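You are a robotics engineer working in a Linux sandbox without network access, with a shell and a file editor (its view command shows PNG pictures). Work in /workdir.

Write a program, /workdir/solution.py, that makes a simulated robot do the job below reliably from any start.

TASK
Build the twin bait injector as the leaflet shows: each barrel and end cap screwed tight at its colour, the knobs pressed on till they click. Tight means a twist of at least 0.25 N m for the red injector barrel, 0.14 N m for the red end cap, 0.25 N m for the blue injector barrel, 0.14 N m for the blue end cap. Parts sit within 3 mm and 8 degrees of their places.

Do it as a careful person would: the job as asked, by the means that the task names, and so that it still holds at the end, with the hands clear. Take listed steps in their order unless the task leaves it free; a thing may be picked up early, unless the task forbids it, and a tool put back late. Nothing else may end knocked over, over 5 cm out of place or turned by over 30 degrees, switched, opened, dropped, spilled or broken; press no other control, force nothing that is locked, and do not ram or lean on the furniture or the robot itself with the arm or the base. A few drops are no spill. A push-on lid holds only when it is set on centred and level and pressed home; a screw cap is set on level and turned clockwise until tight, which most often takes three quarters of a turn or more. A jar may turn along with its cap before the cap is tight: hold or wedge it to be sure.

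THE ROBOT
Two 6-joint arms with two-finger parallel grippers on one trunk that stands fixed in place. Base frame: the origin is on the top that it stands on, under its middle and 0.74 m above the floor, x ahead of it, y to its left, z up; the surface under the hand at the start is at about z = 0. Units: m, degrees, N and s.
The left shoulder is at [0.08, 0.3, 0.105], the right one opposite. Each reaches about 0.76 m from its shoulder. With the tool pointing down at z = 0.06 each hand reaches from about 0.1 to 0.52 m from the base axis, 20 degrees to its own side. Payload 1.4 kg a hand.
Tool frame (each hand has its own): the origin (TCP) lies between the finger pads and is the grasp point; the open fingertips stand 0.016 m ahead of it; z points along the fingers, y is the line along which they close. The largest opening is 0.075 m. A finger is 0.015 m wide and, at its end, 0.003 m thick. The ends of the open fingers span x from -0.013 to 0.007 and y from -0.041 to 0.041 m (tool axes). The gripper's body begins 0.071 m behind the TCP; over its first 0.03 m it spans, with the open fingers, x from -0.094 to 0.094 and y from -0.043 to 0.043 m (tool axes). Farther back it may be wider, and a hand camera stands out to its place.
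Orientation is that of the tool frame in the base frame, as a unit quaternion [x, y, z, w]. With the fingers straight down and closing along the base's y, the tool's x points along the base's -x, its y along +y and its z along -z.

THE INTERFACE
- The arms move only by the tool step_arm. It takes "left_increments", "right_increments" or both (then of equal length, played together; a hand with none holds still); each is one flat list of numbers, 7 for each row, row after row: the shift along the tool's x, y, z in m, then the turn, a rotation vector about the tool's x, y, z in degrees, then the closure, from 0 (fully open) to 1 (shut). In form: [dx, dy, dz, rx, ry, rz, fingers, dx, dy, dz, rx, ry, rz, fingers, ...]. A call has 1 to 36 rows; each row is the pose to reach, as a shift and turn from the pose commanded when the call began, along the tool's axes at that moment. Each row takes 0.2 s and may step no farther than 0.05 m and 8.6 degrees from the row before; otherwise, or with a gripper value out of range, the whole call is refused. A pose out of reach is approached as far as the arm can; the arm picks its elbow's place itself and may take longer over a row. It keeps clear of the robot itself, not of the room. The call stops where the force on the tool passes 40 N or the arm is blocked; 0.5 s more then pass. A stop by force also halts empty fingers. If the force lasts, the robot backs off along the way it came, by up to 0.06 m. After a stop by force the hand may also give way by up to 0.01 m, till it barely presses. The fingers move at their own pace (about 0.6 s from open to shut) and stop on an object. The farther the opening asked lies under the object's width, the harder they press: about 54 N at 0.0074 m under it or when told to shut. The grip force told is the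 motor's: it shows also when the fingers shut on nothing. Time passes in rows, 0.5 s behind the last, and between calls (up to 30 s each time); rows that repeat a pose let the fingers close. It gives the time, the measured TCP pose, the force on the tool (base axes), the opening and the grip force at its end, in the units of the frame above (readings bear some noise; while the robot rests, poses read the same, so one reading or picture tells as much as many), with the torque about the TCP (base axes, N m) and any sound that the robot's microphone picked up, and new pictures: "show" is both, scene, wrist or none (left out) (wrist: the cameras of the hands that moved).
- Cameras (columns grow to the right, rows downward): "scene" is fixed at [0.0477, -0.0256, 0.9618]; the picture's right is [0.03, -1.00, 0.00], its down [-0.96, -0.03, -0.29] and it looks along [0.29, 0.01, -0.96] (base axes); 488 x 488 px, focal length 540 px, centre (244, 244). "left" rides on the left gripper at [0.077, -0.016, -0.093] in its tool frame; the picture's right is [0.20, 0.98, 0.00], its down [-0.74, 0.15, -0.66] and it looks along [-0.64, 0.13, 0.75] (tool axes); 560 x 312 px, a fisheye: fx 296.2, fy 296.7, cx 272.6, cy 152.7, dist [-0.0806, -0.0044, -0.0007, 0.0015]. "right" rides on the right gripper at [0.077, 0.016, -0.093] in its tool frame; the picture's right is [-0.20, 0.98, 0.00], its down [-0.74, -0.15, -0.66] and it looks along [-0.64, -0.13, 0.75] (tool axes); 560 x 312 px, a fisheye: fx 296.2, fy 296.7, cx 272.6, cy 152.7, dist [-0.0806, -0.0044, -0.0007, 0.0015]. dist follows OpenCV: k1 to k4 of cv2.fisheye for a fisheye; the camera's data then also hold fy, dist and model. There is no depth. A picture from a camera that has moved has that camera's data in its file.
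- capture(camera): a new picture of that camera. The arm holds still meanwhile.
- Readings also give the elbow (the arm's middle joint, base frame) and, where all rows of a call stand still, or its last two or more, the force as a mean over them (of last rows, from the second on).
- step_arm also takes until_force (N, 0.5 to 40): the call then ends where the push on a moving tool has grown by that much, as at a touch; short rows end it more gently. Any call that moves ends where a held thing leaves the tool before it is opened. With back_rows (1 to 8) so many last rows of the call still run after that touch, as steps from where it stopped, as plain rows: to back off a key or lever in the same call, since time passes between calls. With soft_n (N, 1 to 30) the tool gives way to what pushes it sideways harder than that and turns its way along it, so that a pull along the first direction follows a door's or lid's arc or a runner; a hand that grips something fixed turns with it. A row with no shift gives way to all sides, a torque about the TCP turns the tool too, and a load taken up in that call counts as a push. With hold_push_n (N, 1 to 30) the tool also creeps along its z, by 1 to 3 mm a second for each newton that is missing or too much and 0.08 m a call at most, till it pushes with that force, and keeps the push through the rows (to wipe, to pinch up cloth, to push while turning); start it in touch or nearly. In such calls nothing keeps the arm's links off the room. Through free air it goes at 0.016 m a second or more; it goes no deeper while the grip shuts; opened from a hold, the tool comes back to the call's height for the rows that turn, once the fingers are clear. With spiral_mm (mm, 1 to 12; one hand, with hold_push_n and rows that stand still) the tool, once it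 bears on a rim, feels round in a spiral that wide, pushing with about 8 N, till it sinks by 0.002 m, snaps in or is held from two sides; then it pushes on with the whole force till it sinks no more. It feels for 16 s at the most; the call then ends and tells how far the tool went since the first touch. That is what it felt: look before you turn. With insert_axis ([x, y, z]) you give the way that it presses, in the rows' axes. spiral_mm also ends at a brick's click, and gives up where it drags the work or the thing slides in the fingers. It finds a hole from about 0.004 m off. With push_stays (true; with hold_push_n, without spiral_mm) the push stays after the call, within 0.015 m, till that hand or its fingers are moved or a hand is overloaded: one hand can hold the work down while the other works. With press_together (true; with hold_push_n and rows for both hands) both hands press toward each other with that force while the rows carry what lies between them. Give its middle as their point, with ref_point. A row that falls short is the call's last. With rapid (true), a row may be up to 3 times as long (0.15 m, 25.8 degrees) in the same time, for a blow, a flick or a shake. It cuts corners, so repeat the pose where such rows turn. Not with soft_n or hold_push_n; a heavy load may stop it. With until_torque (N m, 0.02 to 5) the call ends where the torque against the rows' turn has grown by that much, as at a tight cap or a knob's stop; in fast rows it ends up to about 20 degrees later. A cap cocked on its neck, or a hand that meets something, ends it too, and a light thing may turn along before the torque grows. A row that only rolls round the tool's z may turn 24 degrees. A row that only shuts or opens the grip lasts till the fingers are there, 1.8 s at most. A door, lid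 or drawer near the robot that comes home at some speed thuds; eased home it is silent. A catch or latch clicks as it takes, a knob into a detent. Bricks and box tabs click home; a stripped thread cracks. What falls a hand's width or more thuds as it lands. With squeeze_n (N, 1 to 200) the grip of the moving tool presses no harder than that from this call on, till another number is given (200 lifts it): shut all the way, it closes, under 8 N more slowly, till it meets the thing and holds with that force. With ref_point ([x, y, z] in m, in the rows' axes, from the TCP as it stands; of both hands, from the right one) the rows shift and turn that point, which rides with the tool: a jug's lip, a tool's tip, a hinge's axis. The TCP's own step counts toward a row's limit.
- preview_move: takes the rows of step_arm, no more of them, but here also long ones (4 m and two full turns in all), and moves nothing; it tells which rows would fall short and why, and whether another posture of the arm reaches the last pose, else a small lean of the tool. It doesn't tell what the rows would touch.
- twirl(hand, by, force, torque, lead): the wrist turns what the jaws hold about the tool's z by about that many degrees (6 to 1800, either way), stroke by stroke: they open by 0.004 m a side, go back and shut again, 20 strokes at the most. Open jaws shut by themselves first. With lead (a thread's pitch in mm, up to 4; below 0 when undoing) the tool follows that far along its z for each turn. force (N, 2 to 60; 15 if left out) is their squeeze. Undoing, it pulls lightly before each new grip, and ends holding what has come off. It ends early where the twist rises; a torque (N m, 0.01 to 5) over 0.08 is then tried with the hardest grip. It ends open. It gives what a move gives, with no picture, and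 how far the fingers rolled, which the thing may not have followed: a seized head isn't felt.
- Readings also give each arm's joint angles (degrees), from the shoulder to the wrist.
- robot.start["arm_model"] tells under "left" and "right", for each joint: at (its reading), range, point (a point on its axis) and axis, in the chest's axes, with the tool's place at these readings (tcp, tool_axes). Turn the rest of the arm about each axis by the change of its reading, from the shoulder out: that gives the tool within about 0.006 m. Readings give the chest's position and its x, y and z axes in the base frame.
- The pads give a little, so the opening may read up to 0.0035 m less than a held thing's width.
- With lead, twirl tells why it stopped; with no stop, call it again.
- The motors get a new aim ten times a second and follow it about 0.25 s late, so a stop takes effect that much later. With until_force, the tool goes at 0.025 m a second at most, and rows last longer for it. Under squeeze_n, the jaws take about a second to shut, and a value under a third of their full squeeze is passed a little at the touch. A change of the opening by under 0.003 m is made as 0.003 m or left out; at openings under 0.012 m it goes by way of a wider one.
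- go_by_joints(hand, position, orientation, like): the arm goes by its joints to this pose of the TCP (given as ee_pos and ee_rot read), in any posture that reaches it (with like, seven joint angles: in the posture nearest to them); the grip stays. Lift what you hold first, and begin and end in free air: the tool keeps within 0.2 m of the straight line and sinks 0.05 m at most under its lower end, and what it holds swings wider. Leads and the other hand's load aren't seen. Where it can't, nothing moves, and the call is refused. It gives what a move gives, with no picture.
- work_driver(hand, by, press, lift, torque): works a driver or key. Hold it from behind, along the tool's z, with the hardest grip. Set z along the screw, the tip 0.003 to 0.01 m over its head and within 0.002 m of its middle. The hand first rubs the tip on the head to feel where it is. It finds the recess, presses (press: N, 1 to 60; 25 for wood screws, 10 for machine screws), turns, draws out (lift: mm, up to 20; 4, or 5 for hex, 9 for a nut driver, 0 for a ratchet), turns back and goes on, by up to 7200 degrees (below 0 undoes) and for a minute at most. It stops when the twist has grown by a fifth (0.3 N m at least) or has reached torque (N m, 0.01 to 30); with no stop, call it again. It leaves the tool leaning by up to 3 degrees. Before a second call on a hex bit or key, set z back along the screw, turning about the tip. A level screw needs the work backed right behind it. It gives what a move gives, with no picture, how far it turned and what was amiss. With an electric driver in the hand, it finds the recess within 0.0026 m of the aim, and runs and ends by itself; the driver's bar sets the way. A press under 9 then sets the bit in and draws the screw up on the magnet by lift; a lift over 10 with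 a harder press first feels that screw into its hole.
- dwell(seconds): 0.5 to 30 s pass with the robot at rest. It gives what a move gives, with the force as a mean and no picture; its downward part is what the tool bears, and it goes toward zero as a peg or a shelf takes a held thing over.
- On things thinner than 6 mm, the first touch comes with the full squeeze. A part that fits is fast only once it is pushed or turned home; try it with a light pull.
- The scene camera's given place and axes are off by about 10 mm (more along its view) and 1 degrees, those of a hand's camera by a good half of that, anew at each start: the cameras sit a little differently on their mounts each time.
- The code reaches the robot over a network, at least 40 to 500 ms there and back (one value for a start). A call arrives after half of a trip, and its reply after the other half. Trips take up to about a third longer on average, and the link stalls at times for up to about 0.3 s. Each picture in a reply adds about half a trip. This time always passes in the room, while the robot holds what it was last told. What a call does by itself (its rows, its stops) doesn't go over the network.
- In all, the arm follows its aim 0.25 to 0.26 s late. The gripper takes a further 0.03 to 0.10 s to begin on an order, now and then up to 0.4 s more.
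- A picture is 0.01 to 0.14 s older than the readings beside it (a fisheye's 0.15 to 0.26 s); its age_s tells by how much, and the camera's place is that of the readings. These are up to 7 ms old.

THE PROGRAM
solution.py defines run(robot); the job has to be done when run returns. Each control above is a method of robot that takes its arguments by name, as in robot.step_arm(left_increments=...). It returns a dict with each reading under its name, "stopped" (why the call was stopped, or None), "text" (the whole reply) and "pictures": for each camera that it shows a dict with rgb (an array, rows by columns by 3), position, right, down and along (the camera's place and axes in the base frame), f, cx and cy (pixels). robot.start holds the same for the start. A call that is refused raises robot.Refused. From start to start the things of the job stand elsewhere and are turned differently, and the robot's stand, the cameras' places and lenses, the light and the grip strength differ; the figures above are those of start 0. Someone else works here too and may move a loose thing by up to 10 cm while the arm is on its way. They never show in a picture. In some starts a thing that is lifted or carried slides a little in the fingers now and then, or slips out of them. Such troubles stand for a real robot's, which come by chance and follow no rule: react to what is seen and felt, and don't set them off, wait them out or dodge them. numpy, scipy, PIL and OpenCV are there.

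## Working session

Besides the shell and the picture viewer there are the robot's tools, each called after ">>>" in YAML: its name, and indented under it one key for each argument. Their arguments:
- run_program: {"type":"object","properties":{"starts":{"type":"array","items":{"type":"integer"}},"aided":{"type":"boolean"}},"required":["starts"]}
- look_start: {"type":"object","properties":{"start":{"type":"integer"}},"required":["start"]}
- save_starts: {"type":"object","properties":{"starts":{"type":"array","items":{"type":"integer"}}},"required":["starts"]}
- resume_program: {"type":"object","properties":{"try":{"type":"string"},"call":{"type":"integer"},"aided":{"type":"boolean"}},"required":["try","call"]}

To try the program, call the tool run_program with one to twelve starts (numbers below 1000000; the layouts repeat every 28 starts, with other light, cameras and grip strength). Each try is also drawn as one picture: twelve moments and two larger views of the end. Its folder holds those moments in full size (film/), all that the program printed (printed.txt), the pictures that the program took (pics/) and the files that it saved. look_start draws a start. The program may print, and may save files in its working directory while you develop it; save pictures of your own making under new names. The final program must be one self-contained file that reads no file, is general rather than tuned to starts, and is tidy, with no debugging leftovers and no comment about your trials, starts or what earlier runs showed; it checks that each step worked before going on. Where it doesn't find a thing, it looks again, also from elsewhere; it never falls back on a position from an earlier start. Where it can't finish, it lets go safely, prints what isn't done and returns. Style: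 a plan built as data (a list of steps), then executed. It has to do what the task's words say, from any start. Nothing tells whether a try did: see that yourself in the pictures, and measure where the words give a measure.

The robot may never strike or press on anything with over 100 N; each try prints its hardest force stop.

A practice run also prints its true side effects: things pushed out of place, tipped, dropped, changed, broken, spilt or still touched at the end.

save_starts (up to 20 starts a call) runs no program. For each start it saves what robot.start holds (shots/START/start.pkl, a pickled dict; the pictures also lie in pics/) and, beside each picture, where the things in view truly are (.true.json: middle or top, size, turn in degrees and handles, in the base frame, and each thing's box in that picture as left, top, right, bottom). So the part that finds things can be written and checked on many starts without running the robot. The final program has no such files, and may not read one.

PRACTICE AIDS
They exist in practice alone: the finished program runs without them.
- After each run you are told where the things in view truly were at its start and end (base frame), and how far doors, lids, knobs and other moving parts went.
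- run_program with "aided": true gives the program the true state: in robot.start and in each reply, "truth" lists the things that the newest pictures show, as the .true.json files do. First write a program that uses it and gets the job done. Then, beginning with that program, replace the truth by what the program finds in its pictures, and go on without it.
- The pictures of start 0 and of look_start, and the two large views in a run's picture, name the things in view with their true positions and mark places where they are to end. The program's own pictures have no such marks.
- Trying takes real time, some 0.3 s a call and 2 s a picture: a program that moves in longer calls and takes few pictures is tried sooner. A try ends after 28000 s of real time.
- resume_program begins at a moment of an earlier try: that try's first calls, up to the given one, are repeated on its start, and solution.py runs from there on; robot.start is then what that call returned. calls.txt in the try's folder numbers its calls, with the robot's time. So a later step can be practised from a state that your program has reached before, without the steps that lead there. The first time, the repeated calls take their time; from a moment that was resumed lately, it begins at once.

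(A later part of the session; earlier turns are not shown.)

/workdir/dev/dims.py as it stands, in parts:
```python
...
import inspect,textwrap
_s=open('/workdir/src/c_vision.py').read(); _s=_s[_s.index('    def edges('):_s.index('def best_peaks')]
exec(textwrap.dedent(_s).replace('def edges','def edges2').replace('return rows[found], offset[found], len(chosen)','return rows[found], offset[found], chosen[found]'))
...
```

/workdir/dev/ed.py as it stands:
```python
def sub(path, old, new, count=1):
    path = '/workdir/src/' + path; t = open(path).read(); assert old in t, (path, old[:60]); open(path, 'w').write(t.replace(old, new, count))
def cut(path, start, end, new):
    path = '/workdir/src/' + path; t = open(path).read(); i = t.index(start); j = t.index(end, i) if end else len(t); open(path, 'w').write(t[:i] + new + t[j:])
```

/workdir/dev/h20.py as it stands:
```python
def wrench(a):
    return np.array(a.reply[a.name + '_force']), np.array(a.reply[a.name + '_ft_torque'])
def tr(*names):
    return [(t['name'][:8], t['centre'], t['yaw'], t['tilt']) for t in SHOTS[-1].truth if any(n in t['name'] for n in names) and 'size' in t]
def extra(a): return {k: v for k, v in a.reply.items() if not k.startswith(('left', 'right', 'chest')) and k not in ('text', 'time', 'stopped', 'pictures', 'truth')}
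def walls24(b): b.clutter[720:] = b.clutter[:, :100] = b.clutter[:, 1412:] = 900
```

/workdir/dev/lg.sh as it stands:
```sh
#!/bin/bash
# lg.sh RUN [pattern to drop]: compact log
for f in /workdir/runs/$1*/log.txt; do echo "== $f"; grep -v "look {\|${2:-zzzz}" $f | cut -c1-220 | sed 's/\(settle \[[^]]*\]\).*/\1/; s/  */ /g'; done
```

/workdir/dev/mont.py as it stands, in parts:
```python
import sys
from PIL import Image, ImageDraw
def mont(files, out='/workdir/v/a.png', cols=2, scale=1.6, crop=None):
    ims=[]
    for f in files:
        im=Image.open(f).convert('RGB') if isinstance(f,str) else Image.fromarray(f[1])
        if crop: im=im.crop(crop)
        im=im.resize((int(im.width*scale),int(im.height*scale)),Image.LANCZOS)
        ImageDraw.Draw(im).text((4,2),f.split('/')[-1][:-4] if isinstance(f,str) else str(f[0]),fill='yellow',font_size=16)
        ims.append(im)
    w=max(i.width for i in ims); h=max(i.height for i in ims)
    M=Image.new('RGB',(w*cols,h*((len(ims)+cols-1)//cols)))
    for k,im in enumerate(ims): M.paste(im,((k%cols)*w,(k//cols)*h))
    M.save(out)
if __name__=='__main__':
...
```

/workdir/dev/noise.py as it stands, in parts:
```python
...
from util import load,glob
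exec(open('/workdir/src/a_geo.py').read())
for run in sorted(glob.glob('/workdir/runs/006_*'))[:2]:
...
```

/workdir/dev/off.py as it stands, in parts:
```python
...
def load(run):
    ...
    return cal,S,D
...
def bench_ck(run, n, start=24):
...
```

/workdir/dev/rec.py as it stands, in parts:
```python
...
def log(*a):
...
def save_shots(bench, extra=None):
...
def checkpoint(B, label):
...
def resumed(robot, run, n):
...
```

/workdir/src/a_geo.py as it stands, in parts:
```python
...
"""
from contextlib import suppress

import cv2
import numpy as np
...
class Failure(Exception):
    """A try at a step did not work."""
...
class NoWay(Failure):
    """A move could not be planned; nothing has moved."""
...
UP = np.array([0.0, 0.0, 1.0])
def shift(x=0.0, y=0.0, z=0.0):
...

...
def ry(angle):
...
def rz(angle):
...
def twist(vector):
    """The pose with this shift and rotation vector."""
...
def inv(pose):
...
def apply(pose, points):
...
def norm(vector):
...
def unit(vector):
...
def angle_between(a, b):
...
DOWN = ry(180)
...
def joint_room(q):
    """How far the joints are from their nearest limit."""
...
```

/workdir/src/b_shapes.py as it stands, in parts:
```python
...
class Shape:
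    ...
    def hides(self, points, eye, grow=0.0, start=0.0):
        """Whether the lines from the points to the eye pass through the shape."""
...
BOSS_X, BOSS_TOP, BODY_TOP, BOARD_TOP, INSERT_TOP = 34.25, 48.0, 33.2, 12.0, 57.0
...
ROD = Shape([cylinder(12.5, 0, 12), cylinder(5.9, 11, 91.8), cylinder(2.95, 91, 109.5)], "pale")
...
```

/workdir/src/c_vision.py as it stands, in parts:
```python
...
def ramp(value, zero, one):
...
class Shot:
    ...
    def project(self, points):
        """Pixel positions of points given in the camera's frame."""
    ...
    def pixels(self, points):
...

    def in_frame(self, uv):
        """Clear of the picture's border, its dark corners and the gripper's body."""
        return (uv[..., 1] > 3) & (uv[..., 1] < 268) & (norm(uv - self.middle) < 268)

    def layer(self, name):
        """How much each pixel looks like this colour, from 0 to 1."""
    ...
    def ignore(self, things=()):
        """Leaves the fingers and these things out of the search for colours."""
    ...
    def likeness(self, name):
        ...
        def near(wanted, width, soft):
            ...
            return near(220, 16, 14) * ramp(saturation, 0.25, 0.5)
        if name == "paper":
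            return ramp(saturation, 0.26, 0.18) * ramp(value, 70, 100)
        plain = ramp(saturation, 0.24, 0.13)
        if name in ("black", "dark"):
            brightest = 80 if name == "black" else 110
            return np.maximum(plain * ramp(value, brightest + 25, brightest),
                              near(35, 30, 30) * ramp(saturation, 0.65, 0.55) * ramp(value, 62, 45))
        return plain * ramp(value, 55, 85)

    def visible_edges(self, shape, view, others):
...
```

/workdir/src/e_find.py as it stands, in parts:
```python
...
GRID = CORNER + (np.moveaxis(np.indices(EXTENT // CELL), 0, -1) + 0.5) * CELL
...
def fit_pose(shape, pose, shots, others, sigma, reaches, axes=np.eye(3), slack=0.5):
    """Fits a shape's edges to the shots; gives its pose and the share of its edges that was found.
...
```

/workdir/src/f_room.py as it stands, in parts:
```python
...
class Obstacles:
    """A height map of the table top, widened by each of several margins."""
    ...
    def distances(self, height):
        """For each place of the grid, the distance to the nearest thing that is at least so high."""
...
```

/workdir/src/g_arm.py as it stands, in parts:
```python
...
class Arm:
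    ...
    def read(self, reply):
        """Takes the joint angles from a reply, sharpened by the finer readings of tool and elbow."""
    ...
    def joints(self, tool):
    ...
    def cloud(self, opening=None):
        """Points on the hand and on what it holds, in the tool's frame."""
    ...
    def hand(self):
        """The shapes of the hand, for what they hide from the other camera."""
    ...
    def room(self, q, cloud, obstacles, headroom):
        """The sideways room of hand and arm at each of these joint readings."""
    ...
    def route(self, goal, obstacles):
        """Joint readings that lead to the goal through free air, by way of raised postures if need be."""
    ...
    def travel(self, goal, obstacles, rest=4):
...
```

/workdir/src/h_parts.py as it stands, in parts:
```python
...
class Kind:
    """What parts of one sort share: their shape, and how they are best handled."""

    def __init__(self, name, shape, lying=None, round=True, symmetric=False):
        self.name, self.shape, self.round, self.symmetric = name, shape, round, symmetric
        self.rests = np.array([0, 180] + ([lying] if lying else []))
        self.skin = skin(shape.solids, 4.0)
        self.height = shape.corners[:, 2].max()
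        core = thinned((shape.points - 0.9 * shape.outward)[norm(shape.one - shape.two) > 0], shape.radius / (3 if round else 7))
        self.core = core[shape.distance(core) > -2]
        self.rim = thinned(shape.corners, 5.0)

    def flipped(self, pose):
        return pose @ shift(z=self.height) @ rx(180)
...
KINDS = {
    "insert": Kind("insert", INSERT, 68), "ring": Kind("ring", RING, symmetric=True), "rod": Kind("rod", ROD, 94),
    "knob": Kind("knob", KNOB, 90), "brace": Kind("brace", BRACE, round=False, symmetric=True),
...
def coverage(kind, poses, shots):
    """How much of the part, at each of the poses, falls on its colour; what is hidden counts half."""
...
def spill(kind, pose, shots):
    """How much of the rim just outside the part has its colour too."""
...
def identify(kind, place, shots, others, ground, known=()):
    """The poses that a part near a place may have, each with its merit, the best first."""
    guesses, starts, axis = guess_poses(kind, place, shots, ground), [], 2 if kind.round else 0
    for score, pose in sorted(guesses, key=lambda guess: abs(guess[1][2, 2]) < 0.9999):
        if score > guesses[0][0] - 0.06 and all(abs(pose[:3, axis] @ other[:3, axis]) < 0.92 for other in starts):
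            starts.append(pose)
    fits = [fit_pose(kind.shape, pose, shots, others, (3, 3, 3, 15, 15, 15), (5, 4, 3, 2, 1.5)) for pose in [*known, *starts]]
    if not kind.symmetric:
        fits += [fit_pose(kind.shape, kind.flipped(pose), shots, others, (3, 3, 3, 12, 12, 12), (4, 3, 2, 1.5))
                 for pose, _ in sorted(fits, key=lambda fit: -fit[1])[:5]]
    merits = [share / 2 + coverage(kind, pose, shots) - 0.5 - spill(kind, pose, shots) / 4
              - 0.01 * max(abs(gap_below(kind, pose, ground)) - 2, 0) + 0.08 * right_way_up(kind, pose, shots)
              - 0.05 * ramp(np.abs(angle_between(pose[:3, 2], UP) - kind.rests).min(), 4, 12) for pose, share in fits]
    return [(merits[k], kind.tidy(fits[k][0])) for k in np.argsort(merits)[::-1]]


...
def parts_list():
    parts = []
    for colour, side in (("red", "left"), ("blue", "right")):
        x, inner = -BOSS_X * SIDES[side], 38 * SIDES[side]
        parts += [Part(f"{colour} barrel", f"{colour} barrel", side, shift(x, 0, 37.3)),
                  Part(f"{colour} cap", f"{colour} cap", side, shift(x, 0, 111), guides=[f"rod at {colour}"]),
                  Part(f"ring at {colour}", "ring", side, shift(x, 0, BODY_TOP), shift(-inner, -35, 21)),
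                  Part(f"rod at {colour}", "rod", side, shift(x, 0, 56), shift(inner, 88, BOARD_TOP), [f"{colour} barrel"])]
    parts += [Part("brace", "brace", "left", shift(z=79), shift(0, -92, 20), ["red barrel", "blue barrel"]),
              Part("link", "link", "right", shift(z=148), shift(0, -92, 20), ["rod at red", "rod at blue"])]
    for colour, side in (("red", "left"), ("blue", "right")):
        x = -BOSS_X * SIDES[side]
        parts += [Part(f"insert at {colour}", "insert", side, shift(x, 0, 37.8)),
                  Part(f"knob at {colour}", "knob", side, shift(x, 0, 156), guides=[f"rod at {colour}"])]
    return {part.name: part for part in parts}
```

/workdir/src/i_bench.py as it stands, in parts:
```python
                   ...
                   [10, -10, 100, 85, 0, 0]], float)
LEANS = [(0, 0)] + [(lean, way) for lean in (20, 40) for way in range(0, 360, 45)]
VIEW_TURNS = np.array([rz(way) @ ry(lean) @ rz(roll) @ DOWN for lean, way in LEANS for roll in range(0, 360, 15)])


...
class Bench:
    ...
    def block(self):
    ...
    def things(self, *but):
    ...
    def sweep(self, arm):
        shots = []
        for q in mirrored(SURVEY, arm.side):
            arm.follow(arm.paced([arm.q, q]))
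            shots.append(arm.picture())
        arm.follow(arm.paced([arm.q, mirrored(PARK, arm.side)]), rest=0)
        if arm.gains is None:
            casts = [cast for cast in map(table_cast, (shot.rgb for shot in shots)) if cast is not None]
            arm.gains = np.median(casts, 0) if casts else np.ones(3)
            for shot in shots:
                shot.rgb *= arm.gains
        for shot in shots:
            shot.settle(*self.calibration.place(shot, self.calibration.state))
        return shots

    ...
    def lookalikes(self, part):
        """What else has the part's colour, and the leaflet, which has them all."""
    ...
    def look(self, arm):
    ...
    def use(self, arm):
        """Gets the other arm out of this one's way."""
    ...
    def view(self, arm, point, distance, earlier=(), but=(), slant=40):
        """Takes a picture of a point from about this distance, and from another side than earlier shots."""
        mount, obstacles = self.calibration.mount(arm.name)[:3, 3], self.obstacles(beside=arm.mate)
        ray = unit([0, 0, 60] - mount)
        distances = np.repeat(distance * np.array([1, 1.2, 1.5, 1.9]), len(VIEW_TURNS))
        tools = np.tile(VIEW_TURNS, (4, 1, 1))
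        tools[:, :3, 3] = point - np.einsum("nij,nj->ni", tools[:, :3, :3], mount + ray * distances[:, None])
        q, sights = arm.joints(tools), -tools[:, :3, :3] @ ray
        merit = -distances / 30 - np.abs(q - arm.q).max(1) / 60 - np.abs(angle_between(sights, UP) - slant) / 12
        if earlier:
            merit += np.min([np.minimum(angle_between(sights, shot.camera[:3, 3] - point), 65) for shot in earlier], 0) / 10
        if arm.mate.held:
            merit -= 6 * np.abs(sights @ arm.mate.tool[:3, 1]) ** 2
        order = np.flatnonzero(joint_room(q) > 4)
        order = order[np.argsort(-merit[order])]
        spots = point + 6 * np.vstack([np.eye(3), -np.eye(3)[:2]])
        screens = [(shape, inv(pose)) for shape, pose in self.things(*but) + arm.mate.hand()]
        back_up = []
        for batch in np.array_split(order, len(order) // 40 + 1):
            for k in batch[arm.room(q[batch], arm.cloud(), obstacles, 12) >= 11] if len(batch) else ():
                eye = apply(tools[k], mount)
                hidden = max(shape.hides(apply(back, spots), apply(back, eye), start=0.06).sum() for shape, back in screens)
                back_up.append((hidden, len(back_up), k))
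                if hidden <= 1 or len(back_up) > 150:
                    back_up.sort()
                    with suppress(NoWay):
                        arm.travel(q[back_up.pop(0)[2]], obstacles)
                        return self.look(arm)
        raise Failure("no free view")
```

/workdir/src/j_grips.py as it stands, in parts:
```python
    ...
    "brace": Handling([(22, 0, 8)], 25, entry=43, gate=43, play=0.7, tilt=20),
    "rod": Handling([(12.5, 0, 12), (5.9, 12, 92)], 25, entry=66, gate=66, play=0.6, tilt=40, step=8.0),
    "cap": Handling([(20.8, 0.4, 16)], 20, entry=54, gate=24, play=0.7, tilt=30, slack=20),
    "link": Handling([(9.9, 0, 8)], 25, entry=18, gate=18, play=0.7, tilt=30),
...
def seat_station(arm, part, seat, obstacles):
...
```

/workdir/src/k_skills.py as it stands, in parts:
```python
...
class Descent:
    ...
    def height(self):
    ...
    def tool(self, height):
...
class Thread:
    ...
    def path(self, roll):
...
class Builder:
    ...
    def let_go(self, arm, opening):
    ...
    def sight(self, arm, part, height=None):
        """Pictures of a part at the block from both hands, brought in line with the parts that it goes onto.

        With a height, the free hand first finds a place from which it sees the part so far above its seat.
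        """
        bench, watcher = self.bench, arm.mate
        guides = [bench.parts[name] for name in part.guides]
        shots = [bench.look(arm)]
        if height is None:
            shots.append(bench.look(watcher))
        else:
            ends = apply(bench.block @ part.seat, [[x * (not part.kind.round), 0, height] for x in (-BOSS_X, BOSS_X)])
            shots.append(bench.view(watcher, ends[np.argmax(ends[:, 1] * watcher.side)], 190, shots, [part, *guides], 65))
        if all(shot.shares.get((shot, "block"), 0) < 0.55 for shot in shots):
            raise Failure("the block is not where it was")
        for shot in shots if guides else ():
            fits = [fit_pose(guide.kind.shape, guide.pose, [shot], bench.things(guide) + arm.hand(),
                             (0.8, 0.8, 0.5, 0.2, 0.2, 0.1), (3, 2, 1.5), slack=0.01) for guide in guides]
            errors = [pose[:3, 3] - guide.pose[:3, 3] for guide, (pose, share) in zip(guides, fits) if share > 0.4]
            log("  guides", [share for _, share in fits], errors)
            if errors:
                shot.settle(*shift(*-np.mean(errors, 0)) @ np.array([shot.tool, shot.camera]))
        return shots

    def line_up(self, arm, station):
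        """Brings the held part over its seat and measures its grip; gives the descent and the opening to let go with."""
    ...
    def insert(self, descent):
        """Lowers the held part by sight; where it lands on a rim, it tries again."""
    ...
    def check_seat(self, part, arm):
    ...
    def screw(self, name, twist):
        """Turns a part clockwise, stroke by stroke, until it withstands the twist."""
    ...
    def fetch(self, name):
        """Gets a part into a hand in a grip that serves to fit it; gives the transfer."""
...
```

>>> resume_program:
  try: "046_start24"
  call: 426
  aided: true

```text
start 24: the program ran to its end; ended at 1185 s after 61 calls; force stops 0; side effects: none; picture: runs/047_start24/film.png
truly, at the start (base frame, m): blending block middle [0.288, 0.044, 0.024], turned -152.0 degrees; nozzle insert middle [0.24, 0.371, 0.01], turned -84.0 degrees; seal ring middle [0.274, 0.301, 0.023], turned -90.0 degrees; plunger rod middle [0.397, 0.225, 0.067], turned -90.0 degrees; barrel brace middle [0.217, 0.264, 0.024], turned -90.0 degrees; nozzle insert middle [0.31, -0.145, 0.01], turned 46.0 degrees; seal ring middle [0.236, -0.294, 0.023], turned -86.0 degrees; plunger rod middle [0.354, -0.21, 0.067], turned -86.0 degrees; link bar middle [0.177, -0.259, 0.024], turned -86.0 degrees; red injector barrel middle [0.397, 0.301, 0.055], turned -90.0 degrees; red end cap middle [0.313, 0.367, 0.008], turned 126.0 degrees; push knob middle [0.342, 0.266, 0.023], turned 98.0 degrees; blue injector barrel middle [0.38, -0.304, 0.031], turned -167.0 degrees; blue end cap middle [0.312, -0.34, 0.015], turned -160.0 degrees; push knob middle [0.249, -0.124, 0.012], turned 174.0 degrees; injector parts board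 middle [0.309, 0.263, 0.012], turned -90.0 degrees
truly, at the end (base frame, m): blending block middle [0.228, 0.026, 0.024], turned -90.0 degrees; seal ring middle [0.229, 0.06, 0.036], turned -168.0 degrees; plunger rod middle [0.228, 0.061, 0.112], turned -128.0 degrees; barrel brace middle [0.228, 0.027, 0.084], turned -90.0 degrees; seal ring middle [0.229, -0.008, 0.036], turned -66.0 degrees; plunger rod middle [0.354, -0.21, 0.067], turned -86.0 degrees; link bar middle [0.176, -0.259, 0.024], turned -86.0 degrees; red injector barrel middle [0.228, 0.06, 0.08], turned -76.0 degrees; red end cap middle [0.313, 0.367, 0.008], turned 126.0 degrees; push knob middle [0.342, 0.266, 0.023], turned 98.0 degrees; blue injector barrel middle [0.228, -0.008, 0.08], turned -10.0 degrees; blue end cap middle [0.312, -0.34, 0.015], turned -160.0 degrees; push knob middle [0.249, -0.124, 0.012], turned 174.0 degrees; injector parts board middle [0.309, 0.263, 0.012], turned -90.0 degrees; injector parts board middle [0.268, -0.254, 0.012], turned -86.0 degrees; leaflet middle [0.555, 0.026, 0.133], turned -87.0 degrees
```

```bash
cd /workdir; dev/lg.sh 047
```

```text
== /workdir/runs/047_start24/log.txt
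 431 1047 2 guides [np.float64(0.9393939393939394), np.float64(0.0)] [array([-0.02, 1.21, 0.2 ])]
 431 1047 2 guides [np.float64(0.8571428571428571), np.float64(0.6319018404907976)] [array([ 0.36, -0.14, -0.13]), array([-0.06, 0.37, 0.22])]
 431 1047 2 held 0.79 [ 1.2 0.53 -0.14 0.06 -0.2 -0.08]
 433 1052 2 settle [ 0.29 0.14 -0.53]
 435 1052 2 guides [np.float64(0.9166666666666666), np.float64(0.0)] [array([-0.17, 0.99, 0.1 ])]
 435 1052 2 guides [np.float64(0.8518518518518519), np.float64(0.6311475409836066)] [array([0.33, 0.09, 0.06]), array([0. , 0.38, 0.19])]
 435 1052 2 held 0.83 [-0.48 0.18 0.03 0.11 0.15 0.15]
 436 1056 2 settle [-0.28 -0.32 0.24]
 437 1059 2 settle [-0.02 0.63 0.26]
 438 1062 2 settle [ 0.35 -1.17 -0.05]
 439 1066 2 settle [ 0.16 -0.52 0.01]
 440 1069 2 settle [ 0.42 0.74 -0.25]
 441 1072 2 settle [ 0.12 0.36 -0.31]
 442 1075 2 settle [0.31 0.83 0.52]
 443 1077 2 dipped -4.81 [-0.06 0.54 -0.01 0.87 0.8 -0.32]
 444 1082 2 lowered 1.93 [ 0.27 0.14 -0.05 0.13 0.15 0.01]
 445 1082 2 [('barrel b', [0.228, 0.027, 0.084], -90.0, 0)]
 449 1087 3 guides [np.float64(0.7916666666666666), np.float64(0.9083333333333333)] [array([0.18, 0.22, 0.19]), array([ 0.14, 0.45, -0.23])]
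 449 1087 3 guides [np.float64(0.6434782608695652), np.float64(0.6994535519125683)] [array([0.16, 0.13, 0.07]), array([-0.13, 0.42, 0.27])]
 449 1087 3 check brace 0.89 [ 0. 0.05 1.13 0.35 -0.48 -0.1 ]
 449 1087 3 [('barrel b', [0.228, 0.027, 0.084], -90.0, 0)]
 450 1092 3 CHECKPOINT 450 brace
 454 1102 4 inspect rod at red 2 0.48 0.07 [393.46 224.19 12.56] 0.08 72.92
 456 1106 4 inspect rod at red 3 0.53 -0.06 [393.39 224.31 12.61] 0.01 28.16
 456 1106 5 plan rod at red left 0.22 True [223.75 59.8 56. ] [ 27.18 0. 84.3 -0. -160. -0. ]
 458 1114 5 take rod at red 0.83 [-0. 0. 0.] [-0.1 -0.36 -0.05]
 460 1120 5 settle [-0.02 -0.83 0.25]
 461 1122 5 gripped 10.6 25.9 11.8 [-0.15 0. -0.25 0. 0.14 0. ]
 463 1125 5 held 0.79 [ 0.01 0.16 0.77 0.18 0.3 -0. ]
 463 1125 5 CHECKPOINT 463 fetched
 468 1137 6 guides [np.float64(0.7534246575342466)] [array([0.95, 0.93, 0.16])]
 468 1137 6 guides [np.float64(0.75)] [array([ 0.24, 0. , -0.15])]
 468 1137 6 held 0.79 [-0.17 -1.36 0.22 0.13 0.05 -0. ]
 470 1142 6 settle [-0.65 0.86 -2.15]
 472 1142 6 guides [np.float64(0.8309859154929577)] [array([-0. , -0.32, 0.16])]
 472 1142 6 guides [np.float64(0.711340206185567)] [array([-0.05, 0.52, 0.29])]
 472 1142 6 held 0.86 [ 0.33 1.24 -0.27 0.18 -0.07 -0.01]
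 473 1146 6 settle [ 0.17 -0.81 -0.04]
 474 1149 6 settle [-1.04 -0.3 0.06]
 475 1152 6 settle [-0.31 0.06 -0.06]
 476 1155 6 settle [ 0.75 -0.2 0.74]
 477 1158 6 settle [ 0.57 0.88 -0.29]
 478 1162 6 settle [-0.55 0.29 -0.12]
 479 1165 6 settle [0.24 0.93 0.09]
 480 1167 6 dipped -6.5 [-2.18 0.88 0.73 -0.02 1.42 -0.09]
 481 1173 6 lowered 2.34 [ 0.96 -0.01 -0.33 -0.02 -0.3 -0.09]
 482 1173 6 [('plunger ', [0.228, 0.061, 0.112], -128.0, 1), ('plunger ', [0.354, -0.21, 0.067], -86.0, 0)]
 486 1179 6 guides [np.float64(0.8557692307692307)] [array([ 0.07, -0.19, 0.02])]
 486 1179 6 guides [np.float64(0.7916666666666666)] [array([-0.05, -0.04, -0.09])]
 486 1179 6 check rod at red 0.82 [-0. 0.03 1.68 0.25 -0.15 0.02]
 486 1179 6 [('plunger ', [0.228, 0.061, 0.112], -128.0, 0), ('plunger ', [0.354, -0.21, 0.067], -86.0, 0)]
 487 1185 7 CHECKPOINT 487 rod
```

```bash
cd /workdir; python3 - <<'EOF'
import sys; sys.path.insert(0,'dev')
from ed import *
sub('h_parts.py', 'shift(x, 0, 56)', 'shift(x, 0, 57.2)')
sub('h_parts.py', 'shift(z=79)', 'shift(z=79.8)')
sub('h_parts.py', 'shift(z=148)', 'shift(z=149)')
sub('h_parts.py', 'shift(x, 0, 156)', 'shift(x, 0, 157)')
sub('h_parts.py', 'shift(x, 0, 37.3)', 'shift(x, 0, 37.6)')
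sub('j_grips.py', 'entry=54, gate=24', 'entry=57, gate=26')
sub('j_grips.py', 'entry=66, gate=66', 'entry=65.5, gate=65.5')
EOF
cat >> dev/h20.py <<'EOF'
def fit(B, name, key, ck=True):
    b = B.bench; t = B.fetch(name); a = t.arm; p = a.held; checkpoint(B, 'fetched'); d, op = B.line_up(a, t.sink); B.insert(d); b.look(a); log(tr(key))
    B.let_go(a, op); B.check_seat(p, a); log(tr(key)); b.use(a); checkpoint(B, name); return a, p
EOF
cat > dev/e23.py <<'EOF'
def run(robot):
    B, b = resumed(robot, '047_start24', 487)
    try:
        fit(B, 'rod at blue', 'rod')
        a, p = fit(B, 'red cap', 'red end')
        B.screw('red cap', .14); B.check_seat(p, a); log(tr('red end', 'red inj', 'block')); b.use(a); checkpoint(B, 'red cap tight')
    except Exception: log(traceback.format_exc()[-1000:])
    save_shots(b)
EOF
dev/build.sh dev/rec.py dev/h20.py dev/e23.py
```

```text
2282 solution.py
```

>>> resume_program:
  try: "047_start24"
  call: 487
  aided: true

```text
start 24: the program ran to its end; ended at 1329 s after 49 calls; force stops 0; side effects: none; picture: runs/048_start24/film.png
truly, at the start (base frame, m): blending block middle [0.288, 0.044, 0.024], turned -152.0 degrees; nozzle insert middle [0.24, 0.371, 0.01], turned -84.0 degrees; seal ring middle [0.274, 0.301, 0.023], turned -90.0 degrees; plunger rod middle [0.397, 0.225, 0.067], turned -90.0 degrees; barrel brace middle [0.217, 0.264, 0.024], turned -90.0 degrees; nozzle insert middle [0.31, -0.145, 0.01], turned 46.0 degrees; seal ring middle [0.236, -0.294, 0.023], turned -86.0 degrees; plunger rod middle [0.354, -0.21, 0.067], turned -86.0 degrees; link bar middle [0.177, -0.259, 0.024], turned -86.0 degrees; red injector barrel middle [0.397, 0.301, 0.055], turned -90.0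 degrees; red end cap middle [0.313, 0.367, 0.008], turned 126.0 degrees; push knob middle [0.342, 0.266, 0.023], turned 98.0 degrees; blue injector barrel middle [0.38, -0.304, 0.031], turned -167.0 degrees; blue end cap middle [0.312, -0.34, 0.015], turned -160.0 degrees; push knob middle [0.249, -0.124, 0.012], turned 174.0 degrees; injector parts board middle [0.309, 0.263, 0.012], turned -90.0 degrees
truly, at the end (base frame, m): blending block middle [0.228, 0.026, 0.024], turned -90.0 degrees; seal ring middle [0.229, 0.06, 0.036], turned -168.0 degrees; plunger rod middle [0.228, 0.061, 0.112], turned -128.0 degrees; barrel brace middle [0.228, 0.027, 0.084], turned -90.0 degrees; plunger rod middle [0.354, -0.21, 0.067], turned -86.0 degrees; link bar middle [0.176, -0.259, 0.024], turned -86.0 degrees; red injector barrel middle [0.228, 0.06, 0.08], turned -76.0 degrees; red end cap middle [0.313, 0.367, 0.008], turned 126.0 degrees; push knob middle [0.342, 0.266, 0.023], turned 98.0 degrees; blue injector barrel middle [0.228, -0.008, 0.08], turned -10.0 degrees; blue end cap middle [0.312, -0.34, 0.015], turned -160.0 degrees; push knob middle [0.249, -0.124, 0.012], turned 174.0 degrees; blue t-shirt middle [0.304, 0.537, 0.03], its own corners (two of the hem, then the upper outer ends) [[0.338, 0.65, 0.003], [0.246, 0.542, 0.002], [0.261, 0.528, 0.014], [0.379, 0.576, 0.001]], the middle of its top edge [0.275, 0.474, 0.005], 19% lying open; injector parts board middle [0.309, 0.263, 0.012], turned -90.0 degrees
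```

```bash
cd /workdir; dev/lg.sh 048 'settle\|guides'
```

```text
== /workdir/runs/048_start24/log.txt
 492 1198 2 inspect rod at blue 2 0.55 0.2 [ 349.19 -212.58 12.93] 0.11 -28.1
 494 1204 3 inspect rod at blue 3 0.42 0.15 [ 350.12 -212.47 11.8 ] 0.16 47.3
 496 1212 4 inspect rod at blue 4 0.44 0.2 [ 349.7 -212.54 12.38] 0.12 30.66
 498 1215 4 inspect rod at blue 5 0.38 0.19 [ 349.17 -212.81 12.79] 0.11 73.13
 502 1230 8 inspect rod at blue 2 0.28 0.26 [ 440.24 -670.74 13.58] 93.57 170.61
 504 1237 9 inspect rod at blue 3 0.26 0.25 [ 362.4 -673.86 -0.7 ] 4.67 145.85
 506 1243 10 inspect rod at blue 4 0.28 0.2 [ 356.14 -652.87 107.25] 176.16 35.96
 508 1248 11 inspect rod at blue 5 0.26 0.26 [ 341.83 -660.46 0.95] 6.54 -93.56
 512 1260 14 inspect rod at blue 2 0.29 0.25 [ 697.84 -579.62 9.34] 78.69 -104.74
 514 1266 15 inspect rod at blue 3 0.32 0.3 [ 693.15 -698.06 23.9 ] 102.44 90.57
 516 1270 16 inspect rod at blue 4 0.26 0.26 [ 693.02 -701.02 15.48] 95.7 81.54
 518 1274 18 inspect rod at blue 5 0.34 0.27 [ 696.72 -704.07 9.91] 93.5 93.07
 522 1286 20 inspect rod at blue 2 0.3 0.29 [ 522.16 -640.96 16.34] 98.5 -176.67
 524 1296 21 inspect rod at blue 3 0.28 0.25 [ 424.46 -664.41 19.28] 97.87 5.93
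 526 1302 23 inspect rod at blue 4 0.24 0.22 [ 480.27 -659.8 11.05] 90.57 -57.35
 530 1314 25 inspect rod at blue 2 0.29 0.26 [ 703.04 -540.39 -1.95] 4.38 70.73
 532 1320 26 inspect rod at blue 3 0.33 0.29 [ 697.3 -609.39 14.5 ] 92.68 94.82
 534 1325 28 inspect rod at blue 4 0.26 0.25 [ 685.27 -541.73 10.1 ] 65.71 -0.41
 536 1329 29 inspect rod at blue 5 0.22 0.21 [ 754.47 -566.79 14.48] 85.29 131.94
 536 1329 29 Traceback (most recent call last):
 File "solution.py", line 2278, in run
 fit(B, 'rod at blue', 'rod')
 ~~~^^^^^^^^^^^^^^^^^^^^^^^^^
 File "solution.py", line 2273, in fit
 b = B.bench; t = B.fetch(name); a = t.arm; p = a.held; checkpoint(B, 'fetched'); d, op = B.line_up(a, t.sink); B.insert(d); b.look(a); log(tr(key))
 ~~~~~~~^^^^^^
 File "solution.py", line 2185, in fetch
 self.bench.locate(part)
 ~~~~~~~~~~~~~~~~~^^^^^^
 File "solution.py", line 1570, in locate
 raise Failure(f"the {part.name} was not found")
<run_path>.Failure: the rod at blue was not found
```

```bash
cd /workdir; cat > dev/w1.py <<'EOF'
exec(open('/workdir/dev/off.py').read())
cal,S,D=load('048'); B,b=bench_ck('047',487); p=b.parts['rod at blue']; S=[s for s in S if s.n in (490,492,494,496,498)]; ims=[]
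for s in S:
    s.ignore(b.lookalikes(p)); pose,share=fit_pose(ROD,p.pose,[s],b.things(p),(3,3,1,1,1,1),(3,3,2,1.5))
    print(s.n, share, coverage(p.kind,pose,[s]), spill(p.kind,pose,[s]))
    c=np.clip(s.pixels(p.centre).astype(int),[100,110],[460,202]); f=lambda im: cv2.resize(im[c[1]-110:c[1]+110,c[0]-100:c[0]+100].clip(0,255).astype(np.uint8),None,fx=1.3,fy=1.3)
    ims.append(np.vstack([f(s.rgb), f(np.dstack([s.layer('pale')*255,s.layer('pale')*255,s.mask*80]))]))
cv2.imwrite('/workdir/v/a.png', np.hstack(ims)[...,::-1])
EOF
python3 dev/w1.py
```

```text
490 0.8300653594771242 0.5298603 0.21444294
492 0.7254901960784313 0.6678122 0.20615134
494 0.8421052631578947 0.31599665 0.42587817
496 0.7516339869281046 0.7827617 0.5745695
498 0.7450980392156863 0.65588355 0.23890255
```

View /workdir/v/a.png

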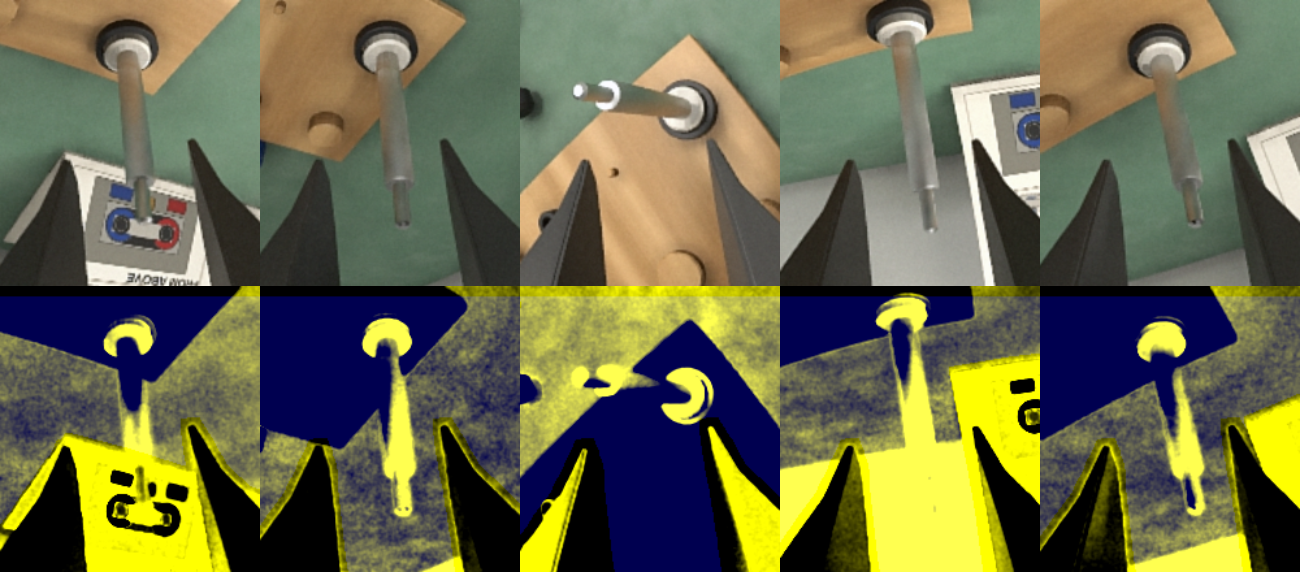

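```bash
cd /workdir; python3 - <<'EOF'
import sys; sys.path.insert(0,'dev')
from ed import *
sub('c_vision.py', '''        return plain * ramp(value, 55, 85)
''', '''        greenish = near(135, 32, 14) * ramp(saturation, 0.08, 0.15)
        return plain * ramp(value, 55, 85) * (1 - greenish * (name == "pale"))
''')
sub('c_vision.py', '''    def in_frame(self, uv):''', '''    def footprints(self):
        """Where the ray of each pixel meets the table's plane; far off for those that do not."""
        angles = np.linspace(0, 1.5, 60)
        radii = (self.project(np.column_stack([np.sin(angles), 0 * angles, np.cos(angles)])) - self.middle) / self.focal
        offsets = (np.moveaxis(np.indices(self.rgb.shape[:2])[::-1], 0, -1) - self.middle) / self.focal
        angle = np.interp(norm(offsets), radii[:, 0], angles)
        rays = np.dstack([unit(offsets) * np.sin(angle)[..., None], np.cos(angle)]) @ self.camera[:3, :3].T
        return self.camera[:3, 3] + rays * self.camera[2, 3] / np.maximum(-rays[..., 2:], 0.01)

    def in_frame(self, uv):''')
sub('i_bench.py', '''        for shot in shots:
            shot.ignore(self.lookalikes(part))
        allowed = (GRID[..., 0] > 90) & (Obstacles([], self.clutter, widened=False).distances(200) > 40)
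''', '''        walls = Obstacles([], self.clutter, widened=False)
        for shot in shots:
            shot.ignore(self.lookalikes(part))
            shot.mask = shot.mask * (walls.height(shot.footprints()) < 200)
        allowed = (GRID[..., 0] > 90) & (walls.distances(200) > 40)
''')
sub('h_parts.py', '''    merits = [share / 2 + coverage(kind, pose, shots) - 0.5 - spill(kind, pose, shots) / 4
''', '''    merits = [share * (1.05 - 0.55 * kind.matt) + kind.matt * (coverage(kind, pose, shots) - 0.5 - spill(kind, pose, shots) / 4)
''')
sub('h_parts.py', '''    """What parts of one sort share: their shape, and how they are best handled."""

    def __init__(self, name, shape, lying=None, round=True, symmetric=False):
        self.name, self.shape, self.round, self.symmetric = name, shape, round, symmetric
''', '''    """What parts of one sort share: their shape, their tilt when lying, and how far their colour can be trusted."""

    def __init__(self, name, shape, lying=None, round=True, symmetric=False, matt=1.0):
        self.name, self.shape, self.round, self.symmetric, self.matt = name, shape, round, symmetric, matt
''')
sub('h_parts.py', 'Kind("rod", ROD, 94)', 'Kind("rod", ROD, 94, matt=0.4)')
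EOF
dev/build.sh dev/rec.py dev/h20.py dev/e23.py
```

```text
2294 solution.py
```

>>> resume_program:
  try: "047_start24"
  call: 487
  aided: true

```text
start 24: the program ran to its end; ended at 1222 s after 15 calls; force stops 0; side effects: twin plunger blue is still touched; picture: runs/049_start24/film.png
truly, at the start (base frame, m): blending block middle [0.288, 0.044, 0.024], turned -152.0 degrees; nozzle insert middle [0.24, 0.371, 0.01], turned -84.0 degrees; seal ring middle [0.274, 0.301, 0.023], turned -90.0 degrees; plunger rod middle [0.397, 0.225, 0.067], turned -90.0 degrees; barrel brace middle [0.217, 0.264, 0.024], turned -90.0 degrees; nozzle insert middle [0.31, -0.145, 0.01], turned 46.0 degrees; seal ring middle [0.236, -0.294, 0.023], turned -86.0 degrees; plunger rod middle [0.354, -0.21, 0.067], turned -86.0 degrees; link bar middle [0.177, -0.259, 0.024], turned -86.0 degrees; red injector barrel middle [0.397, 0.301, 0.055], turned -90.0 degrees; red end cap middle [0.313, 0.367, 0.008], turned 126.0 degrees; push knob middle [0.342, 0.266, 0.023], turned 98.0 degrees; blue injector barrel middle [0.38, -0.304, 0.031], turned -167.0 degrees; blue end cap middle [0.312, -0.34, 0.015], turned -160.0 degrees; push knob middle [0.249, -0.124, 0.012], turned 174.0 degrees; injector parts board middle [0.309, 0.263, 0.012], turned -90.0 degrees
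truly, at the end (base frame, m): blending block middle [0.228, 0.026, 0.024], turned -90.0 degrees; seal ring middle [0.229, 0.06, 0.036], turned -168.0 degrees; plunger rod middle [0.228, 0.061, 0.112], turned -128.0 degrees; barrel brace middle [0.228, 0.027, 0.084], turned -90.0 degrees; seal ring middle [0.229, -0.008, 0.036], turned -66.0 degrees; plunger rod middle [0.226, -0.008, 0.184], turned -44.0 degrees; link bar middle [0.176, -0.259, 0.024], turned -86.0 degrees; red injector barrel middle [0.228, 0.06, 0.08], turned -76.0 degrees; red end cap middle [0.313, 0.367, 0.008], turned 126.0 degrees; push knob middle [0.342, 0.266, 0.023], turned 98.0 degrees; blue injector barrel middle [0.228, -0.008, 0.08], turned -10.0 degrees; blue end cap middle [0.312, -0.34, 0.015], turned -160.0 degrees; push knob middle [0.249, -0.124, 0.012], turned 174.0 degrees; blue t-shirt middle [0.304, 0.537, 0.03], its own corners (two of the hem, then the upper outer ends) [[0.338, 0.65, 0.003], [0.246, 0.542, 0.002], [0.261, 0.528, 0.014], [0.379, 0.576, 0.001]], the middle of its top edge [0.275, 0.474, 0.005], 19% lying open; injector parts board middle [0.309, 0.263, 0.012], turned -90.0 degrees; injector parts board middle [0.268, -0.254, 0.012], turned -86.0 degrees
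```

```bash
cd /workdir; dev/lg.sh 049 'settle\|guides'
```

```text
== /workdir/runs/049_start24/log.txt
 492 1198 3 inspect rod at blue 2 0.72 0.34 [ 349.26 -212.65 12.66] 0.02 147.09
 492 1198 4 plan rod at blue right 0.22 True [223.54 -8.73 57.2 ] [ 27.18 0. 84.3 -0. -160. -0. ]
 494 1205 5 take rod at blue 0.8 [-0. -0. 0.] [-0.44 -0.35 -0.04]
 497 1213 5 gripped 11.0 23.6 11.8 [-0.5 0. 1.23 0. -0.05 0. ]
 499 1216 5 held 0.81 [ 1.38 0.34 0.62 -0.01 -0.87 0. ]
 499 1216 5 CHECKPOINT 499 fetched
 502 1222 12 File "solution.py", line 2290, in run
 fit(B, 'rod at blue', 'rod')
 ~~~^^^^^^^^^^^^^^^^^^^^^^^^^
 File "solution.py", line 2285, in fit
 b = B.bench; t = B.fetch(name); a = t.arm; p = a.held; checkpoint(B, 'fetched'); d, op = B.line_up(a, t.sink); B.insert(d); b.look(a); log(tr(key))
 ~~~~~~~~~^^^^^^^^^^^
 File "solution.py", line 2109, in line_up
 self.watch_held(arm, self.sight(arm, part, HANDLING[part.kind.name].entry + 8))
 ~~~~~~~~~~^^^^^^^^^^^^^^^^^^^^^^^^^^^^^^^^^^^^^^^^^^^^^^^
 File "solution.py", line 2092, in sight
 ~~~~~~~~~~^^^^^^^^^^^^^^^^^^^^^^^^^^^^^^^^^^^^^^^^^^^^^^^^^^^^^^^^^^^^^^^^^^^^^^^^^^^^^^^^^^^^^^
 File "solution.py", line 1612, in view
 raise Failure("no free view")
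<run_path>.Failure: no free view
```

```bash
cd /workdir; cat > dev/w1.py <<'EOF'
exec(open('/workdir/dev/off.py').read())
cal,S,D=load('049'); B,b=bench_ck('049',499); s=S[-1]; a=b.arms['right']; a.q=s.q; a.aim=s.q; arm=b.arms['left']; p=a.held; p.pose=a.tool@a.grip
print(s.n,s.q,a.tool[:3,3],arm.q)
point=apply(b.block@p.seat,[0,0,73.5]); self=b; distance=190
mount, obstacles = self.calibration.mount(arm.name)[:3, 3], self.obstacles(beside=arm.mate)
ray = unit([0, 0, 60] - mount)
distances = np.repeat(distance * np.array([1, 1.2, 1.5, 1.9]), len(VIEW_TURNS))
tools = np.tile(VIEW_TURNS, (4, 1, 1))
tools[:, :3, 3] = point - np.einsum("nij,nj->ni", tools[:, :3, :3], mount + ray * distances[:, None])
q=arm.joints(tools); ok=np.flatnonzero(joint_room(q)>4); r=arm.room(q[ok],arm.cloud(),obstacles,12); print(len(ok),(r>=11).sum())
spots = point + 6 * np.vstack([np.eye(3), -np.eye(3)[:2]])
for k in ok[r>=11][:20]:
    eye=apply(tools[k],mount); print(eye,[ (i,h) for i,(shape,pose) in enumerate(self.things(p,b.parts['blue barrel'])+a.hand()) for h in [shape.hides(apply(inv(pose),spots),apply(inv(pose),eye),start=.06).sum()] if h])
cv2.imwrite('/workdir/v/a.png',np.clip(obstacles.maps[0][::-1,::-1]*1.2,0,255).astype(np.uint8)[::2,::2])
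EOF
python3 dev/w1.py
```

```text
502 [59.8   8.93 72.86 78.52  1.56 -1.17] [221.78 -13.24 216.83] [20.01  0.49 84.76 60.7   0.28 -0.04]
184 4
[199.16 250.94 380.29] []
[172.91 271.58 352.47] []
[140.18 283.04 326.25] []
[103.22 284.54 303.43] []
```

View /workdir/v/a.png

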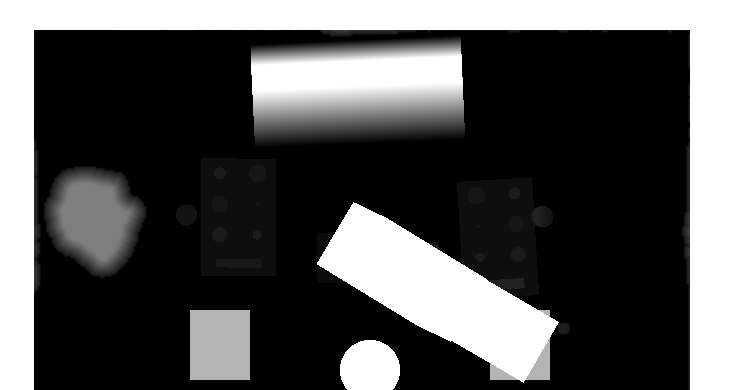

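```bash
cd /workdir; cat >> dev/w1.py <<'EOF'
for k in ok[r>=11]:
    try: print(q[k], len(arm.route(q[k],obstacles)))
    except NoWay: print(q[k],'noway')
for lean in (0,20,40,60,80):
  for side in (0,25,-25):
    T=np.array([rz(way)@ry(lean)@rz(roll)@DOWN for way in range(0,360,30) for roll in range(0,360,15)]); ray2=apply(twist([0,0,0,*(side*self.calibration.mount(arm.name)[:3,1])]),ray); out=[]
    for dist in (190,230,285,360):
        T[:,:3,3]=point-np.einsum('nij,j->ni',T[:,:3,:3],mount+ray2*dist); q=arm.joints(T); ok=np.flatnonzero(joint_room(q)>4)
        r=arm.room(q[ok],arm.cloud(),obstacles,12) if len(ok) else np.zeros(0); g=ok[r>=11]; out.append((len(g), np.unique((angle_between(-T[g,:3,:3]@ray2,UP)/10).round())*10))
    print(lean,side,*out)
EOF
python3 dev/w1.py | tail -19
```

```text
[-77.72 -36.47  99.75  80.5   21.   -78.19] noway
[-81.82 -37.74 101.6   81.19  23.32 -59.58] noway
[-86.99 -38.22 102.91  82.21  26.13 -39.85] noway
[-92.49 -37.84 103.63  83.4   28.96 -19.61] noway
0 0 (0, array([], dtype=float64)) (0, array([], dtype=float64)) (0, array([], dtype=float64)) (0, array([], dtype=float64))
0 25 (0, array([], dtype=float64)) (0, array([], dtype=float64)) (0, array([], dtype=float64)) (0, array([], dtype=float64))
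0 -25 (0, array([], dtype=float64)) (0, array([], dtype=float64)) (0, array([], dtype=float64)) (0, array([], dtype=float64))
20 0 (0, array([], dtype=float64)) (0, array([], dtype=float64)) (0, array([], dtype=float64)) (0, array([], dtype=float64))
20 25 (0, array([], dtype=float64)) (1, array([50.])) (2, array([50.])) (0, array([], dtype=float64))
20 -25 (0, array([], dtype=float64)) (0, array([], dtype=float64)) (0, array([], dtype=float64)) (0, array([], dtype=float64))
40 0 (0, array([], dtype=float64)) (0, array([], dtype=float64)) (1, array([60.])) (11, array([50., 60., 70.]))
40 25 (0, array([], dtype=float64)) (4, array([70., 80.])) (12, array([30., 50., 60., 70., 80.])) (5, array([50., 60., 70.]))
40 -25 (0, array([], dtype=float64)) (5, array([40., 50., 70.])) (20, array([50., 60., 70.])) (11, array([60., 70.]))
60 0 (0, array([], dtype=float64)) (0, array([], dtype=float64)) (13, array([60., 70., 80., 90.])) (3, array([70., 80.]))
60 25 (0, array([], dtype=float64)) (5, array([ 60.,  80.,  90., 100.])) (4, array([40., 50., 60., 70.])) (14, array([30., 40., 50., 60., 70.]))
60 -25 (0, array([], dtype=float64)) (7, array([50., 60., 70., 90.])) (11, array([70., 80., 90.])) (14, array([50., 60., 70., 80., 90.]))
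80 0 (0, array([], dtype=float64)) (0, array([], dtype=float64)) (5, array([ 60.,  70.,  80., 100.])) (0, array([], dtype=float64))
80 25 (0, array([], dtype=float64)) (3, array([ 90., 100., 110.])) (10, array([50., 60., 70.])) (9, array([40., 50., 60., 70.]))
80 -25 (0, array([], dtype=float64)) (0, array([], dtype=float64)) (10, array([ 70.,  80.,  90., 100.])) (8, array([ 50.,  60.,  70.,  80.,  90., 100.]))
```

```bash
cd /workdir; python3 - <<'EOF'
import sys; sys.path.insert(0,'dev')
from ed import *
sub('i_bench.py', '''LEANS = [(0, 0)] + [(lean, way) for lean in (20, 40) for way in range(0, 360, 45)]
VIEW_TURNS = np.array([rz(way) @ ry(lean) @ rz(roll) @ DOWN for lean, way in LEANS for roll in range(0, 360, 15)])
''', '''LEANS = [(0, 0)] + [(lean, way) for lean in (20, 40, 60) for way in range(0, 360, 30)]
VIEW_TURNS = np.array([rz(way) @ ry(lean) @ rz(roll) @ DOWN for lean, way in LEANS for roll in range(0, 360, 20)])
''')
cut('i_bench.py', '        mount, obstacles = self.calibration.mount', 'raise Failure("no free view")', '''        mount, obstacles = self.calibration.mount(arm.name), self.obstacles(beside=arm.mate)
        turns, aside, farther = (grid.ravel() for grid in np.meshgrid(np.arange(len(VIEW_TURNS)), (0, -25, 25), (1, 1.2, 1.5, 1.9)))
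        rays = apply(twist(np.outer(aside, [0, 0, 0, *mount[:3, 1]])), unit([0, 0, 60] - mount[:3, 3]))
        tools = VIEW_TURNS[turns]
        sights = -np.einsum("nij,nj->ni", tools[:, :3, :3], rays)
        eyes = point + sights * distance * farther[:, None]
        tools[:, :3, 3] = eyes - apply(tools, mount[:3, 3])
        q = arm.joints(tools)
        merit = (-distance * farther / 30 - np.abs(q - arm.q).max(1) / 60 - np.abs(aside) / 30
                 - np.abs(angle_between(sights, UP) - slant) / 12)
        if earlier:
            merit += np.min([np.minimum(angle_between(sights, shot.camera[:3, 3] - point), 65) for shot in earlier], 0) / 10
        if arm.mate.held:
            merit -= 6 * np.abs(sights @ arm.mate.tool[:3, 1]) ** 2
        order = np.flatnonzero(joint_room(q) > 4)
        order = order[np.argsort(-merit[order])]
        spots = point + 6 * np.vstack([np.eye(3), -np.eye(3)[:2]])
        screens = [(shape, inv(pose)) for shape, pose in self.things(*but) + arm.mate.hand()]

        def hidden(k):
            return max(shape.hides(apply(back, spots), apply(back, eyes[k]), start=0.06).sum() for shape, back in screens)

        for most in (1, 3):
            roomy = (k for batch in np.array_split(order, len(order) // 40 + 1)
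                     for k in batch[arm.room(q[batch], arm.cloud(), obstacles, 12) >= 11])
            for k in islice((k for k in roomy if hidden(k) <= most), 6):
                with suppress(NoWay):
                    arm.travel(q[k], obstacles)
                    return self.look(arm)
        ''')
sub('i_bench.py', 'raise Failure("no free view")', 'raise NoWay("no free view was found")')
sub('a_geo.py', 'from contextlib import suppress\n', 'from contextlib import suppress\nfrom itertools import islice\n')
sub('k_skills.py', '''        if height is None:
            shots.append(bench.look(watcher))
        else:
            ends = apply(bench.block @ part.seat, [[x * (not part.kind.round), 0, height] for x in (-BOSS_X, BOSS_X)])
            shots.append(bench.view(watcher, ends[np.argmax(ends[:, 1] * watcher.side)], 190, shots, [part, *guides], 65))
''', '''        if height is not None:
            ends = apply(bench.block @ part.seat, [[x * (not part.kind.round), 0, height] for x in (-BOSS_X, BOSS_X)])
            with suppress(NoWay):
                shots.append(bench.view(watcher, ends[np.argmax(ends[:, 1] * watcher.side)], 190, shots, [part, *guides], 65))
        if len(shots) < 2:
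            shots.append(bench.look(watcher))
''')
EOF
cat > dev/e23.py <<'EOF'
def run(robot):
    B, b = resumed(robot, '049_start24', 499)
    try:
        a = b.arms['right']; p = a.held; d, op = B.line_up(a, seat_station(a, p, b.block @ p.seat, b.obstacles(p))); B.insert(d); b.look(a); log(tr('rod'))
        B.let_go(a, op); B.check_seat(p, a); log(tr('rod')); b.use(a); checkpoint(B, 'rods')
        a, p = fit(B, 'red cap', 'red end')
        B.screw('red cap', .14); B.check_seat(p, a); log(tr('red end', 'red inj', 'block')); b.use(a); checkpoint(B, 'red cap tight')
    except Exception: log(traceback.format_exc()[-1000:])
    save_shots(b)
EOF
dev/build.sh dev/rec.py dev/h20.py dev/e23.py
```

```text
2300 solution.py
```

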